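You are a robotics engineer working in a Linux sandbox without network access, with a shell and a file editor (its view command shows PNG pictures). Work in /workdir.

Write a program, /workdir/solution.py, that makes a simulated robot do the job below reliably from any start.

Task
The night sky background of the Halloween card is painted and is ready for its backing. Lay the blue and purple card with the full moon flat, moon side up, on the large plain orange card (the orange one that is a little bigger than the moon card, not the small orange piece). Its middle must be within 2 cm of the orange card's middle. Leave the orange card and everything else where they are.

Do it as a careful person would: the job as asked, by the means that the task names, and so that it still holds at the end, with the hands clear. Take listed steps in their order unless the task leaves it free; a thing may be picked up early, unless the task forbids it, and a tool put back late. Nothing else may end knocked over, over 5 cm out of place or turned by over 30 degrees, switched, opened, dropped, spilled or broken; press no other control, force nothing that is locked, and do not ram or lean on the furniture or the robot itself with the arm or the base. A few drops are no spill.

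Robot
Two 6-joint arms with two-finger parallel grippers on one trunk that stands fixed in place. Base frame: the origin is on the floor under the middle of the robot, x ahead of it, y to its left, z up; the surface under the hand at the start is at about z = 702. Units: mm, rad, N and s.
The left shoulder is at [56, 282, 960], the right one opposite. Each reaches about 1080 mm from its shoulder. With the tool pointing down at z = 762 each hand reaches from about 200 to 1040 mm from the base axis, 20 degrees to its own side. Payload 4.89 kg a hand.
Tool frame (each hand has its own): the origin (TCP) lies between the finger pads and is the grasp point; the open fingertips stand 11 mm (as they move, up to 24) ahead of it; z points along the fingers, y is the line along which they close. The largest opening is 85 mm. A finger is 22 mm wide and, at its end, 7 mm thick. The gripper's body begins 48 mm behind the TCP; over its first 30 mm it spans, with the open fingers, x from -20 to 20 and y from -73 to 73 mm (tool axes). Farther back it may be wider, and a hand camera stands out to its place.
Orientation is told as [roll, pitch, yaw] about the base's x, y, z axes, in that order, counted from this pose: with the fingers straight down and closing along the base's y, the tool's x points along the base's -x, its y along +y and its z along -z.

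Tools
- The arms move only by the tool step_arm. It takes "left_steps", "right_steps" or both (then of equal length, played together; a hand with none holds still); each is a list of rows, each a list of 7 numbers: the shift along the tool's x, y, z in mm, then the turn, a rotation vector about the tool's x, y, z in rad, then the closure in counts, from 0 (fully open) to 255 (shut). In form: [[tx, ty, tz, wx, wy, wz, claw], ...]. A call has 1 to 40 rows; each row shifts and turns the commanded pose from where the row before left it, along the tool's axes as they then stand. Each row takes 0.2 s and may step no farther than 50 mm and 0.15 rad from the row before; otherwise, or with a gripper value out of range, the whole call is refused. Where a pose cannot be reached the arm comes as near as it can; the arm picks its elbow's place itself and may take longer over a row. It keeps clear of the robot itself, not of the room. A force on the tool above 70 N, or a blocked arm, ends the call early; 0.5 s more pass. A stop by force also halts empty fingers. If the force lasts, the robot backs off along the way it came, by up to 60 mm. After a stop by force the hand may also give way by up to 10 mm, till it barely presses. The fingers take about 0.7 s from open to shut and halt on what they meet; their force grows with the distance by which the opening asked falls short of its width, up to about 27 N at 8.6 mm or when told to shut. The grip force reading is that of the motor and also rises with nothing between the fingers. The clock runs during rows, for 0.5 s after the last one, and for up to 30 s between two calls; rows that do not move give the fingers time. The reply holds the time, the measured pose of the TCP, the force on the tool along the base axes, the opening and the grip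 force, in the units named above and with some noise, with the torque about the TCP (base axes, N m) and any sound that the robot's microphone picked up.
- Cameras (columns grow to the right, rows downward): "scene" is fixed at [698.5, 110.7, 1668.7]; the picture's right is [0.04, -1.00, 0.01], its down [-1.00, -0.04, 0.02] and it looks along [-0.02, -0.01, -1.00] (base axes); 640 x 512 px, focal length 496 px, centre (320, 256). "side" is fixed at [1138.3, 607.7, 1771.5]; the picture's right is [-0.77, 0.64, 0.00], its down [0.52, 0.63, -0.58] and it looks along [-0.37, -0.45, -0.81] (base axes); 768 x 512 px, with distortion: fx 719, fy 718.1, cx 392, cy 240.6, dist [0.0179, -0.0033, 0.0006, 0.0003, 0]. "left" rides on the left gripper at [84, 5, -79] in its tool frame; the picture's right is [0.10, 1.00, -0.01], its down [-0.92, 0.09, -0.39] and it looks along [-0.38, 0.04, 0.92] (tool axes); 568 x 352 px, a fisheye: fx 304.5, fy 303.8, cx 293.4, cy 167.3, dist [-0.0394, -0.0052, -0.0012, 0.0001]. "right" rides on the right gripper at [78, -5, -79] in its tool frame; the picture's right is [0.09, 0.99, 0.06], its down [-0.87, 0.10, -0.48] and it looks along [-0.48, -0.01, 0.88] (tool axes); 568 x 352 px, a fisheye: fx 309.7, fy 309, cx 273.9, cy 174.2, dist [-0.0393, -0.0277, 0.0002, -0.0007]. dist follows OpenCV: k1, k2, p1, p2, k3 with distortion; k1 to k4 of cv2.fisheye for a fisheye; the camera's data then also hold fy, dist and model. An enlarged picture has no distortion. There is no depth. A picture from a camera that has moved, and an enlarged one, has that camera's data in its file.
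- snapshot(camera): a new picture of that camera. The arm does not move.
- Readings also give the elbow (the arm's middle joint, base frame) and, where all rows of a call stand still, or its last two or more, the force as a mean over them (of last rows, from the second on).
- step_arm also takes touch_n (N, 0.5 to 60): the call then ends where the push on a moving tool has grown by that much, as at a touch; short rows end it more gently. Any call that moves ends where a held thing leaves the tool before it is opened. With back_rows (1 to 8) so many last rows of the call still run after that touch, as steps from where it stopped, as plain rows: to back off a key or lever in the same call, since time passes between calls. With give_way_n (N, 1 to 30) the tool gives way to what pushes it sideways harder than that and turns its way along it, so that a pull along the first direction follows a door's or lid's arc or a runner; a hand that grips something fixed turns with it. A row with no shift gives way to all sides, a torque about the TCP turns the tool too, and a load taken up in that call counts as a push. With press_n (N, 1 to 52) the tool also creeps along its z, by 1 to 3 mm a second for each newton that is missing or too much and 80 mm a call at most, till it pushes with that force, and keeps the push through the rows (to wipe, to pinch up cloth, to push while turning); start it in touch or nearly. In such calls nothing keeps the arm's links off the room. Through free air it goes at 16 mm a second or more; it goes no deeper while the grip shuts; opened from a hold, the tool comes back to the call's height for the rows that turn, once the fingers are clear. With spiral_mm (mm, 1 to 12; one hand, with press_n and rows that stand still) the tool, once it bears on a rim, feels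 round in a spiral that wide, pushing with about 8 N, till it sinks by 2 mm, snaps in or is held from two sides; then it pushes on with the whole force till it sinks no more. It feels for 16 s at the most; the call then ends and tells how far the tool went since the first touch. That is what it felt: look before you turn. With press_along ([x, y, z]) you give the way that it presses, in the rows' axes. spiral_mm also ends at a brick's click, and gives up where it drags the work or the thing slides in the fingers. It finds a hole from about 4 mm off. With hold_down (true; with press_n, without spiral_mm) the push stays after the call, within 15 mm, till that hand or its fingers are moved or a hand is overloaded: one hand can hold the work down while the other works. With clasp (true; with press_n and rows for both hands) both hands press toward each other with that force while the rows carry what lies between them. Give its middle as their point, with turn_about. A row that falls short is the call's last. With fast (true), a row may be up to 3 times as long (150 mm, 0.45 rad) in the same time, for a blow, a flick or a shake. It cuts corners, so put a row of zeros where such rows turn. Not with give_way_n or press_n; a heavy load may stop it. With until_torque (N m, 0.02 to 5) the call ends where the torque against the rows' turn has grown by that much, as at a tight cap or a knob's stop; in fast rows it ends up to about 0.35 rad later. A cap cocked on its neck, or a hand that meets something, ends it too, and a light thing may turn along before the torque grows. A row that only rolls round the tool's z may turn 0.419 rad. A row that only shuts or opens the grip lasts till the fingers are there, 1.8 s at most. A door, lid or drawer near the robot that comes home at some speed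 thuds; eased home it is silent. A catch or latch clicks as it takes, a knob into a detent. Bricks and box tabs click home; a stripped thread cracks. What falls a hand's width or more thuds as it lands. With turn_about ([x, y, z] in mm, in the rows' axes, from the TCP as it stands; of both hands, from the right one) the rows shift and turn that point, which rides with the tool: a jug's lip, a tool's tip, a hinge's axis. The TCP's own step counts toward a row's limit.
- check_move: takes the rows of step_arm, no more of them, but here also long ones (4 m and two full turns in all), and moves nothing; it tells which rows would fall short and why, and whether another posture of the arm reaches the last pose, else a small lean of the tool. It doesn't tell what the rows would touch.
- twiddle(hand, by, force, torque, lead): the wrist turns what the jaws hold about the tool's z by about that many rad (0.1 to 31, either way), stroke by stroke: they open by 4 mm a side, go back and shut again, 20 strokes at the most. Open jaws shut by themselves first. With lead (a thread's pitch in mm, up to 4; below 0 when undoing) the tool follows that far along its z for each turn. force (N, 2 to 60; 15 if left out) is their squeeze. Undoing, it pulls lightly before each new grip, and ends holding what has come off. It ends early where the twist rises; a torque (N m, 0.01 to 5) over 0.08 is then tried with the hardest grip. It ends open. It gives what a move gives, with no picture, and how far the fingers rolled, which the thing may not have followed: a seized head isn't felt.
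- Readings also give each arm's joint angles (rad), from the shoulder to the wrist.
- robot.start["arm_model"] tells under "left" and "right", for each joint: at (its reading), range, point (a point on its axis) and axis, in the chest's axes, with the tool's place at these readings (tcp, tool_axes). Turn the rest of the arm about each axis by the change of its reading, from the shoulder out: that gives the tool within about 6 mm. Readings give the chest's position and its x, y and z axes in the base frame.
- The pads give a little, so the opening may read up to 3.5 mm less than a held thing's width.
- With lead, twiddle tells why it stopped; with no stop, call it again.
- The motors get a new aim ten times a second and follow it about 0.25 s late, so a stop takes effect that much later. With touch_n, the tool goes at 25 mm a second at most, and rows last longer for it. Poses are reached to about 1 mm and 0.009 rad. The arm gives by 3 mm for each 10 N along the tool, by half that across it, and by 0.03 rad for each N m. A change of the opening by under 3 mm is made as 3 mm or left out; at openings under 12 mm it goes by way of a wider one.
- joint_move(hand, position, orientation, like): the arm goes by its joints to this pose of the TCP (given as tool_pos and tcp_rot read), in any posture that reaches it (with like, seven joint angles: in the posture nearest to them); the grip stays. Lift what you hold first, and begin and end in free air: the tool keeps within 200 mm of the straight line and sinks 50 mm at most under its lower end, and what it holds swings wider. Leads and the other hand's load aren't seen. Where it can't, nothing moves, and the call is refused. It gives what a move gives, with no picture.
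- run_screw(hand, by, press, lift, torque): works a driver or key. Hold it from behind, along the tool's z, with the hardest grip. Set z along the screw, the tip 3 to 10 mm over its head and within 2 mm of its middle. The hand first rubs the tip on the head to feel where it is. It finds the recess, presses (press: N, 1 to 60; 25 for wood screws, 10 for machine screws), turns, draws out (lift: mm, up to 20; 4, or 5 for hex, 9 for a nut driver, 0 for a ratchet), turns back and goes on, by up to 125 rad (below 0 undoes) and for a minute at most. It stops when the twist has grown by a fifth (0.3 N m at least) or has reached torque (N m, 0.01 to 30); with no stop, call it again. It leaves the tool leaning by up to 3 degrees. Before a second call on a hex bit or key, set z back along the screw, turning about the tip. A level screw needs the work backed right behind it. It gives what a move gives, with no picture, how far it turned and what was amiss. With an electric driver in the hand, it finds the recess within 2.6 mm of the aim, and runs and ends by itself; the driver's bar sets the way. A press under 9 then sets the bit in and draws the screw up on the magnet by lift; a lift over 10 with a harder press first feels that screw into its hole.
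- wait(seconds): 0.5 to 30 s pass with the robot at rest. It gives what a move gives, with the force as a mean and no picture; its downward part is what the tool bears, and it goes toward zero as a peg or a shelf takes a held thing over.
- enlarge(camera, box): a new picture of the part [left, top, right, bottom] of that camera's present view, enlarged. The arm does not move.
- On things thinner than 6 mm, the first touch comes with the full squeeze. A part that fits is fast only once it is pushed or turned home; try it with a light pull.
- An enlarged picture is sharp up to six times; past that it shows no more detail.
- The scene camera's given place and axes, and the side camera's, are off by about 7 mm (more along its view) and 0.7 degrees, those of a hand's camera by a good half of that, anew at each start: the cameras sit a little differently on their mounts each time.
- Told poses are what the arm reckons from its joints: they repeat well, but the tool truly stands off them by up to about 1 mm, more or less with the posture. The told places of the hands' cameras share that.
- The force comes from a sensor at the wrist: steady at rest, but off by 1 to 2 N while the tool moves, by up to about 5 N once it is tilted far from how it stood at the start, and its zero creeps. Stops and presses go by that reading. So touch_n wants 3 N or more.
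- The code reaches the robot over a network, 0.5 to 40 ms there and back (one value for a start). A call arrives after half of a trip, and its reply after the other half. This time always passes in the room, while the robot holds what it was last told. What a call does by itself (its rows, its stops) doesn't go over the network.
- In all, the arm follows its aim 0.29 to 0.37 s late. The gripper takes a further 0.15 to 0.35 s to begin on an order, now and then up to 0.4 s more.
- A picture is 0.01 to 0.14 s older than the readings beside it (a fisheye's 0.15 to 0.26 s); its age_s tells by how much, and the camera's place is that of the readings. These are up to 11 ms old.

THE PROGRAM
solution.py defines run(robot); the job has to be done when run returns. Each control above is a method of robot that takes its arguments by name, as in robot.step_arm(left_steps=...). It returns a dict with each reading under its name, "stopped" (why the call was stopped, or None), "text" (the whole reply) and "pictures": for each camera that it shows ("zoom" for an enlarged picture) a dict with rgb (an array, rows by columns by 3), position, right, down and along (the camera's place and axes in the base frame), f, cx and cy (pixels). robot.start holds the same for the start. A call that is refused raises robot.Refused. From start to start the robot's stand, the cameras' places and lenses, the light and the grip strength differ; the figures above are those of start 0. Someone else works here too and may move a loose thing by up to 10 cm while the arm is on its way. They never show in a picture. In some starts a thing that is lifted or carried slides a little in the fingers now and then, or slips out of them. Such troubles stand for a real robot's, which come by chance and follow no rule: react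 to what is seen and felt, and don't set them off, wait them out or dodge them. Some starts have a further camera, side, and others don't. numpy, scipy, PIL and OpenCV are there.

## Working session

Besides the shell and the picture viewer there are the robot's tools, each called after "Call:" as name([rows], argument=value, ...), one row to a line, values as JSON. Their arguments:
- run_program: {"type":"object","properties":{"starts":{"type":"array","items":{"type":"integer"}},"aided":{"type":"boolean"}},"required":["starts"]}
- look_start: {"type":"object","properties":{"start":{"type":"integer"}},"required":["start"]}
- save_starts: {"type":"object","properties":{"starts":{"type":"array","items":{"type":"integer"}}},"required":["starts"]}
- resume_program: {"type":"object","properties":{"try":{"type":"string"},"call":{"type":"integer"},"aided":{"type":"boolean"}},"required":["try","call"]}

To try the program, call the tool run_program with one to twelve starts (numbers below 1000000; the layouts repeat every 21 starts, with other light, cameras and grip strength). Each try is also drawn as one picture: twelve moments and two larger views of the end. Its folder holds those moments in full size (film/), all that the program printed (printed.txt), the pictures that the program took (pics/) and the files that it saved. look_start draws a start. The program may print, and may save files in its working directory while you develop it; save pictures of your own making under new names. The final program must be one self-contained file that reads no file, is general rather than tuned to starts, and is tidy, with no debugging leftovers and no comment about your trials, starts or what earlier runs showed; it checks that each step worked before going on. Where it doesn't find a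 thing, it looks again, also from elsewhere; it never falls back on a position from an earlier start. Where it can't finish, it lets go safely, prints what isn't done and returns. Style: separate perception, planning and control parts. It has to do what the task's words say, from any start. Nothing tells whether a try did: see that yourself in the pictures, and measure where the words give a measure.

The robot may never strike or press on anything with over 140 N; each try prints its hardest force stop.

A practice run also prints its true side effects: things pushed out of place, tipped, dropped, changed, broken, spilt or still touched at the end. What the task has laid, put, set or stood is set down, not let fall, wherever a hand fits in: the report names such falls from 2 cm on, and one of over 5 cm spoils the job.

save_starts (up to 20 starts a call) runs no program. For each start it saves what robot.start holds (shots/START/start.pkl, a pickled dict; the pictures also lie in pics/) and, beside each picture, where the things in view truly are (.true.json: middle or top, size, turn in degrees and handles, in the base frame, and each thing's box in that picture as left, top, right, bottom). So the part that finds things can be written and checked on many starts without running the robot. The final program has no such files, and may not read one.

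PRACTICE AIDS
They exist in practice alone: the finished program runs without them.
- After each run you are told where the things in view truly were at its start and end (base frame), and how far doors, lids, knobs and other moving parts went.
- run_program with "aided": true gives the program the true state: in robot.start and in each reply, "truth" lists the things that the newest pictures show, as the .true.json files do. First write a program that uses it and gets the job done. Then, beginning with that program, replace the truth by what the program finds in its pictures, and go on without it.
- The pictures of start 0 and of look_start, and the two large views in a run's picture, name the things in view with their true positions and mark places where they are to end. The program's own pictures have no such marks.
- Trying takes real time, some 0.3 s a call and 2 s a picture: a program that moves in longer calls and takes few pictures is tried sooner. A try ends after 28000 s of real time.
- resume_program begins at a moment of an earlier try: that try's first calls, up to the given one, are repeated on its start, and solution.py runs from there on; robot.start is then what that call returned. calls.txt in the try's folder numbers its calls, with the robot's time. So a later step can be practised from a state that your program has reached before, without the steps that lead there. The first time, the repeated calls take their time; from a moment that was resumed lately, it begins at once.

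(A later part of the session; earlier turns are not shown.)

View /workdir/dev/ends_026.png

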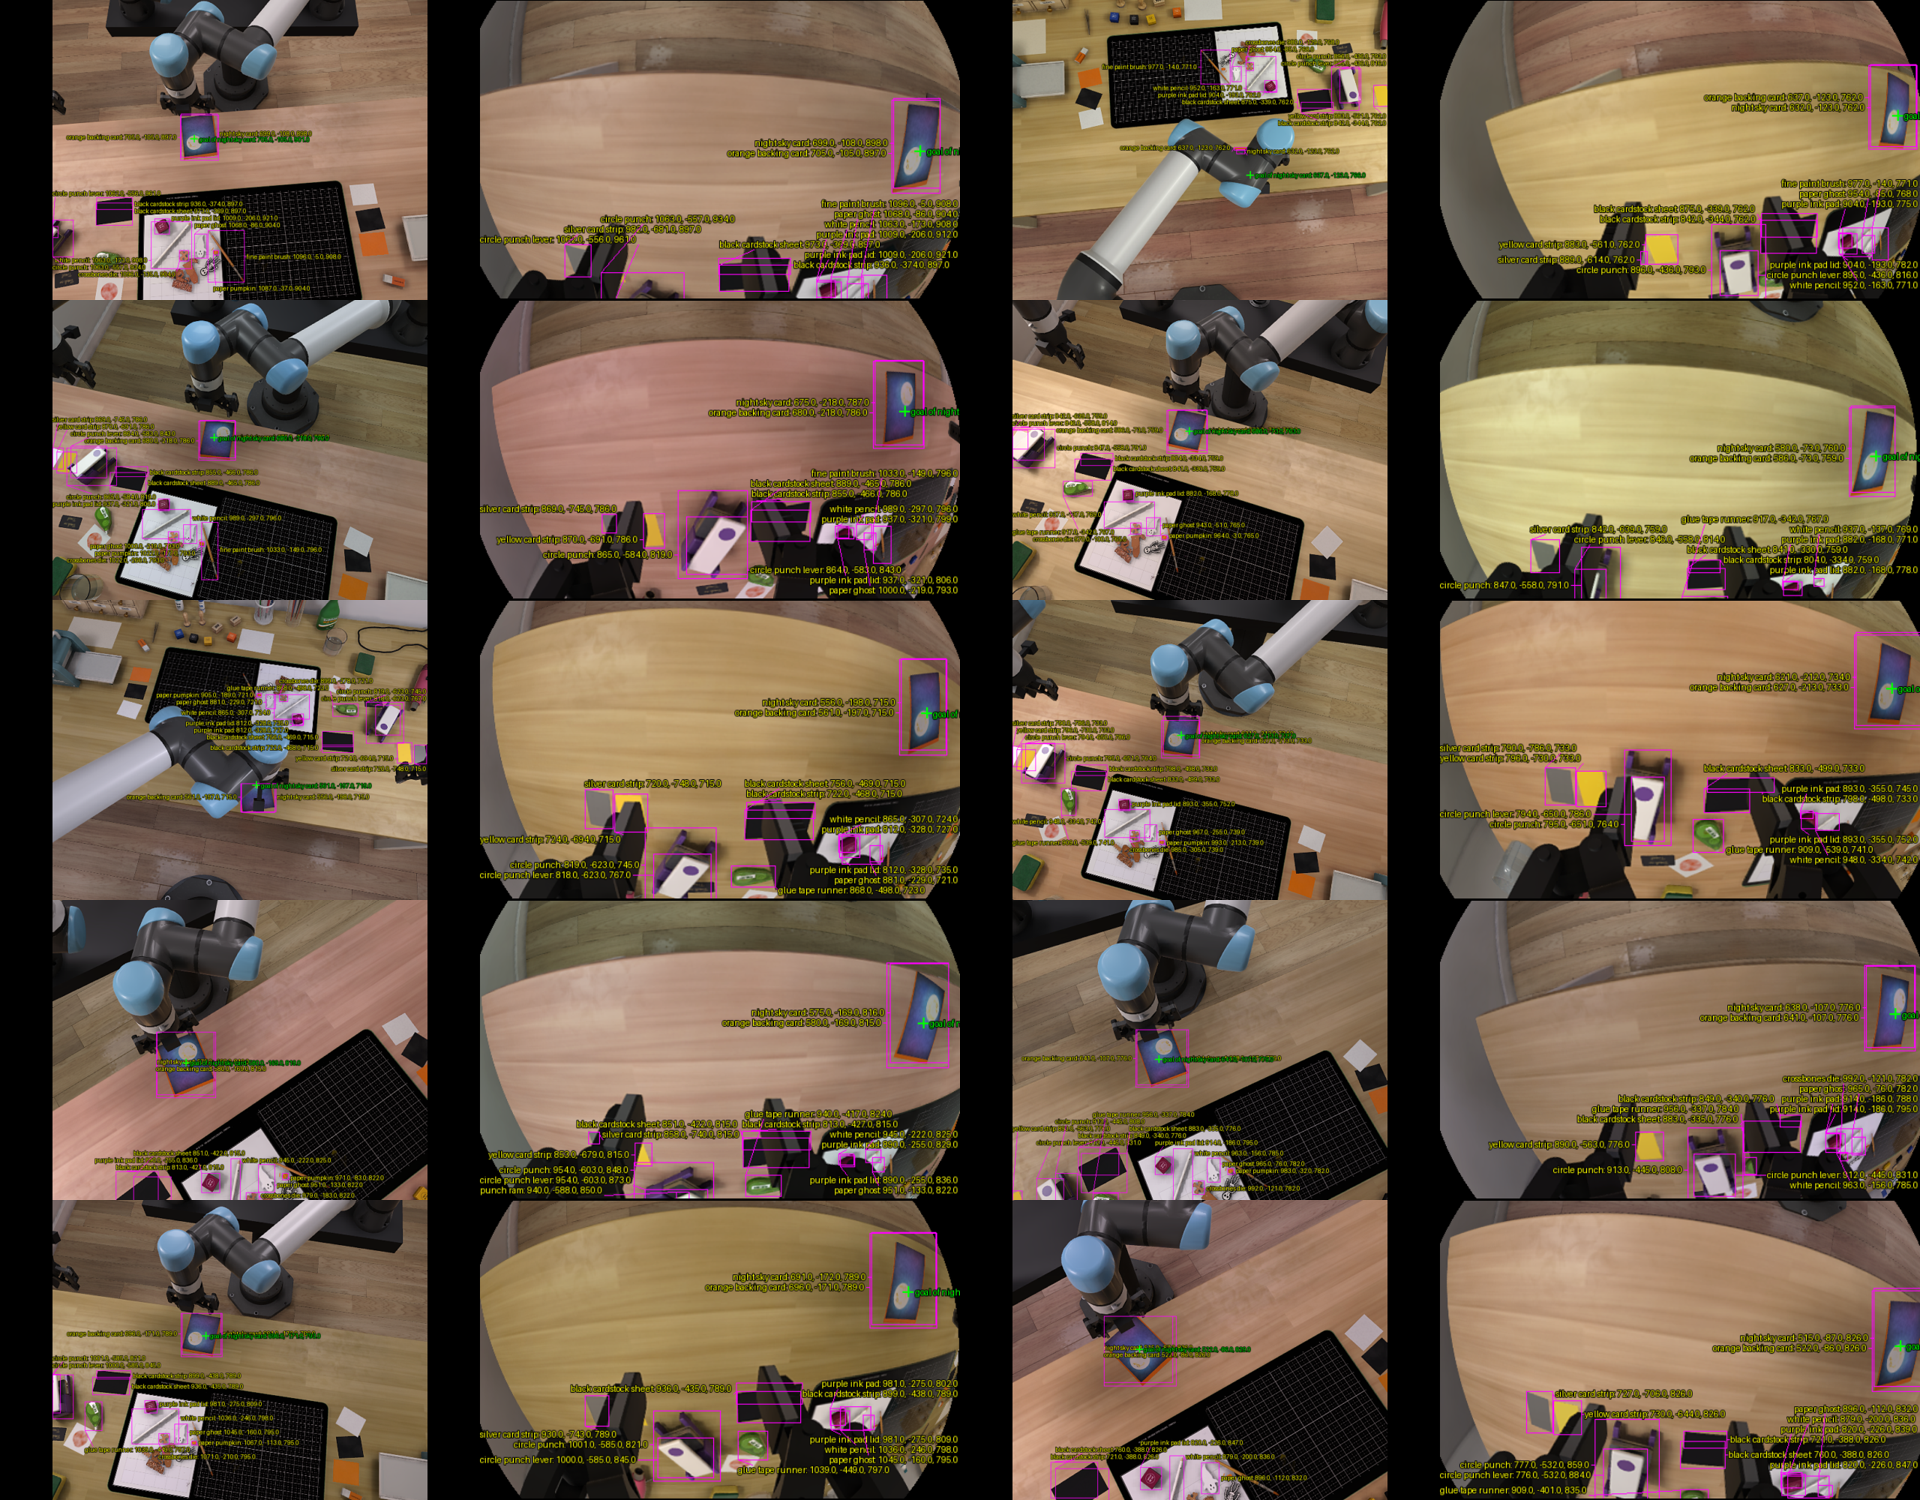

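```bash
cd /workdir; for d in runs/025_start* runs/026_start*; do r=$(grep '^Step' $d/printed.txt | sort | uniq -d | wc -l); t=$(grep -c -E '^(Trouble|Not done)' $d/printed.txt); echo "$d repeated=$r trouble=$t $(tail -1 $d/printed.txt)"; done; python3 -m py_compile solution.py && ls -l --time-style=full-iso solution.py runs/025_start1050/printed.txt
```

```text
runs/025_start1050 repeated=1 trouble=0 Done: the moon card lies on the orange card, 7 mm from its middle.
runs/025_start1051 repeated=0 trouble=0 Done: the moon card lies on the orange card, 7 mm from its middle.
runs/025_start1052 repeated=0 trouble=0 Done: the moon card lies on the orange card, 6 mm from its middle.
runs/025_start1053 repeated=0 trouble=0 Done: the moon card lies on the orange card, 7 mm from its middle.
runs/025_start1054 repeated=1 trouble=0 Done: the moon card lies on the orange card, 7 mm from its middle.
runs/025_start1055 repeated=0 trouble=0 Done: the moon card lies on the orange card, 5 mm from its middle.
runs/025_start1056 repeated=0 trouble=0 Done: the moon card lies on the orange card, 3 mm from its middle.
runs/025_start1057 repeated=1 trouble=0 Done: the moon card lies on the orange card, 2 mm from its middle.
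runs/025_start1058 repeated=0 trouble=0 Done: the moon card lies on the orange card, 8 mm from its middle.
runs/025_start1059 repeated=2 trouble=0 Done: the moon card lies on the orange card, 6 mm from its middle.
runs/025_start1060 repeated=0 trouble=0 Done: the moon card lies on the orange card, 3 mm from its middle.
runs/026_start1061 repeated=1 trouble=0 Done: the moon card lies on the orange card, 6 mm from its middle.
runs/026_start1062 repeated=0 trouble=0 Done: the moon card lies on the orange card, 4 mm from its middle.
runs/026_start1063 repeated=0 trouble=0 Done: the moon card lies on the orange card, 5 mm from its middle.
runs/026_start1064 repeated=3 trouble=0 Done: the moon card lies on the orange card, 5 mm from its middle.
runs/026_start1065 repeated=0 trouble=0 Done: the moon card lies on the orange card, 6 mm from its middle.
runs/026_start1066 repeated=0 trouble=0 Done: the moon card lies on the orange card, 6 mm from its middle.
runs/026_start1067 repeated=1 trouble=0 Done: the moon card lies on the orange card, 5 mm from its middle.
runs/026_start1068 repeated=0 trouble=0 Done: the moon card lies on the orange card, 4 mm from its middle.
runs/026_start1069 repeated=0 trouble=0 Done: the moon card lies on the orange card, 4 mm from its middle.
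runs/026_start1070 repeated=1 trouble=0 Done: the moon card lies on the orange card, 7 mm from its middle.
-rw-r--r-- 1 agent agent   326 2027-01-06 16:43:12.958687721 +0000 runs/025_start1050/printed.txt
-rw-r--r-- 1 agent agent 61216 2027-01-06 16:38:12.010847556 +0000 solution.py
```

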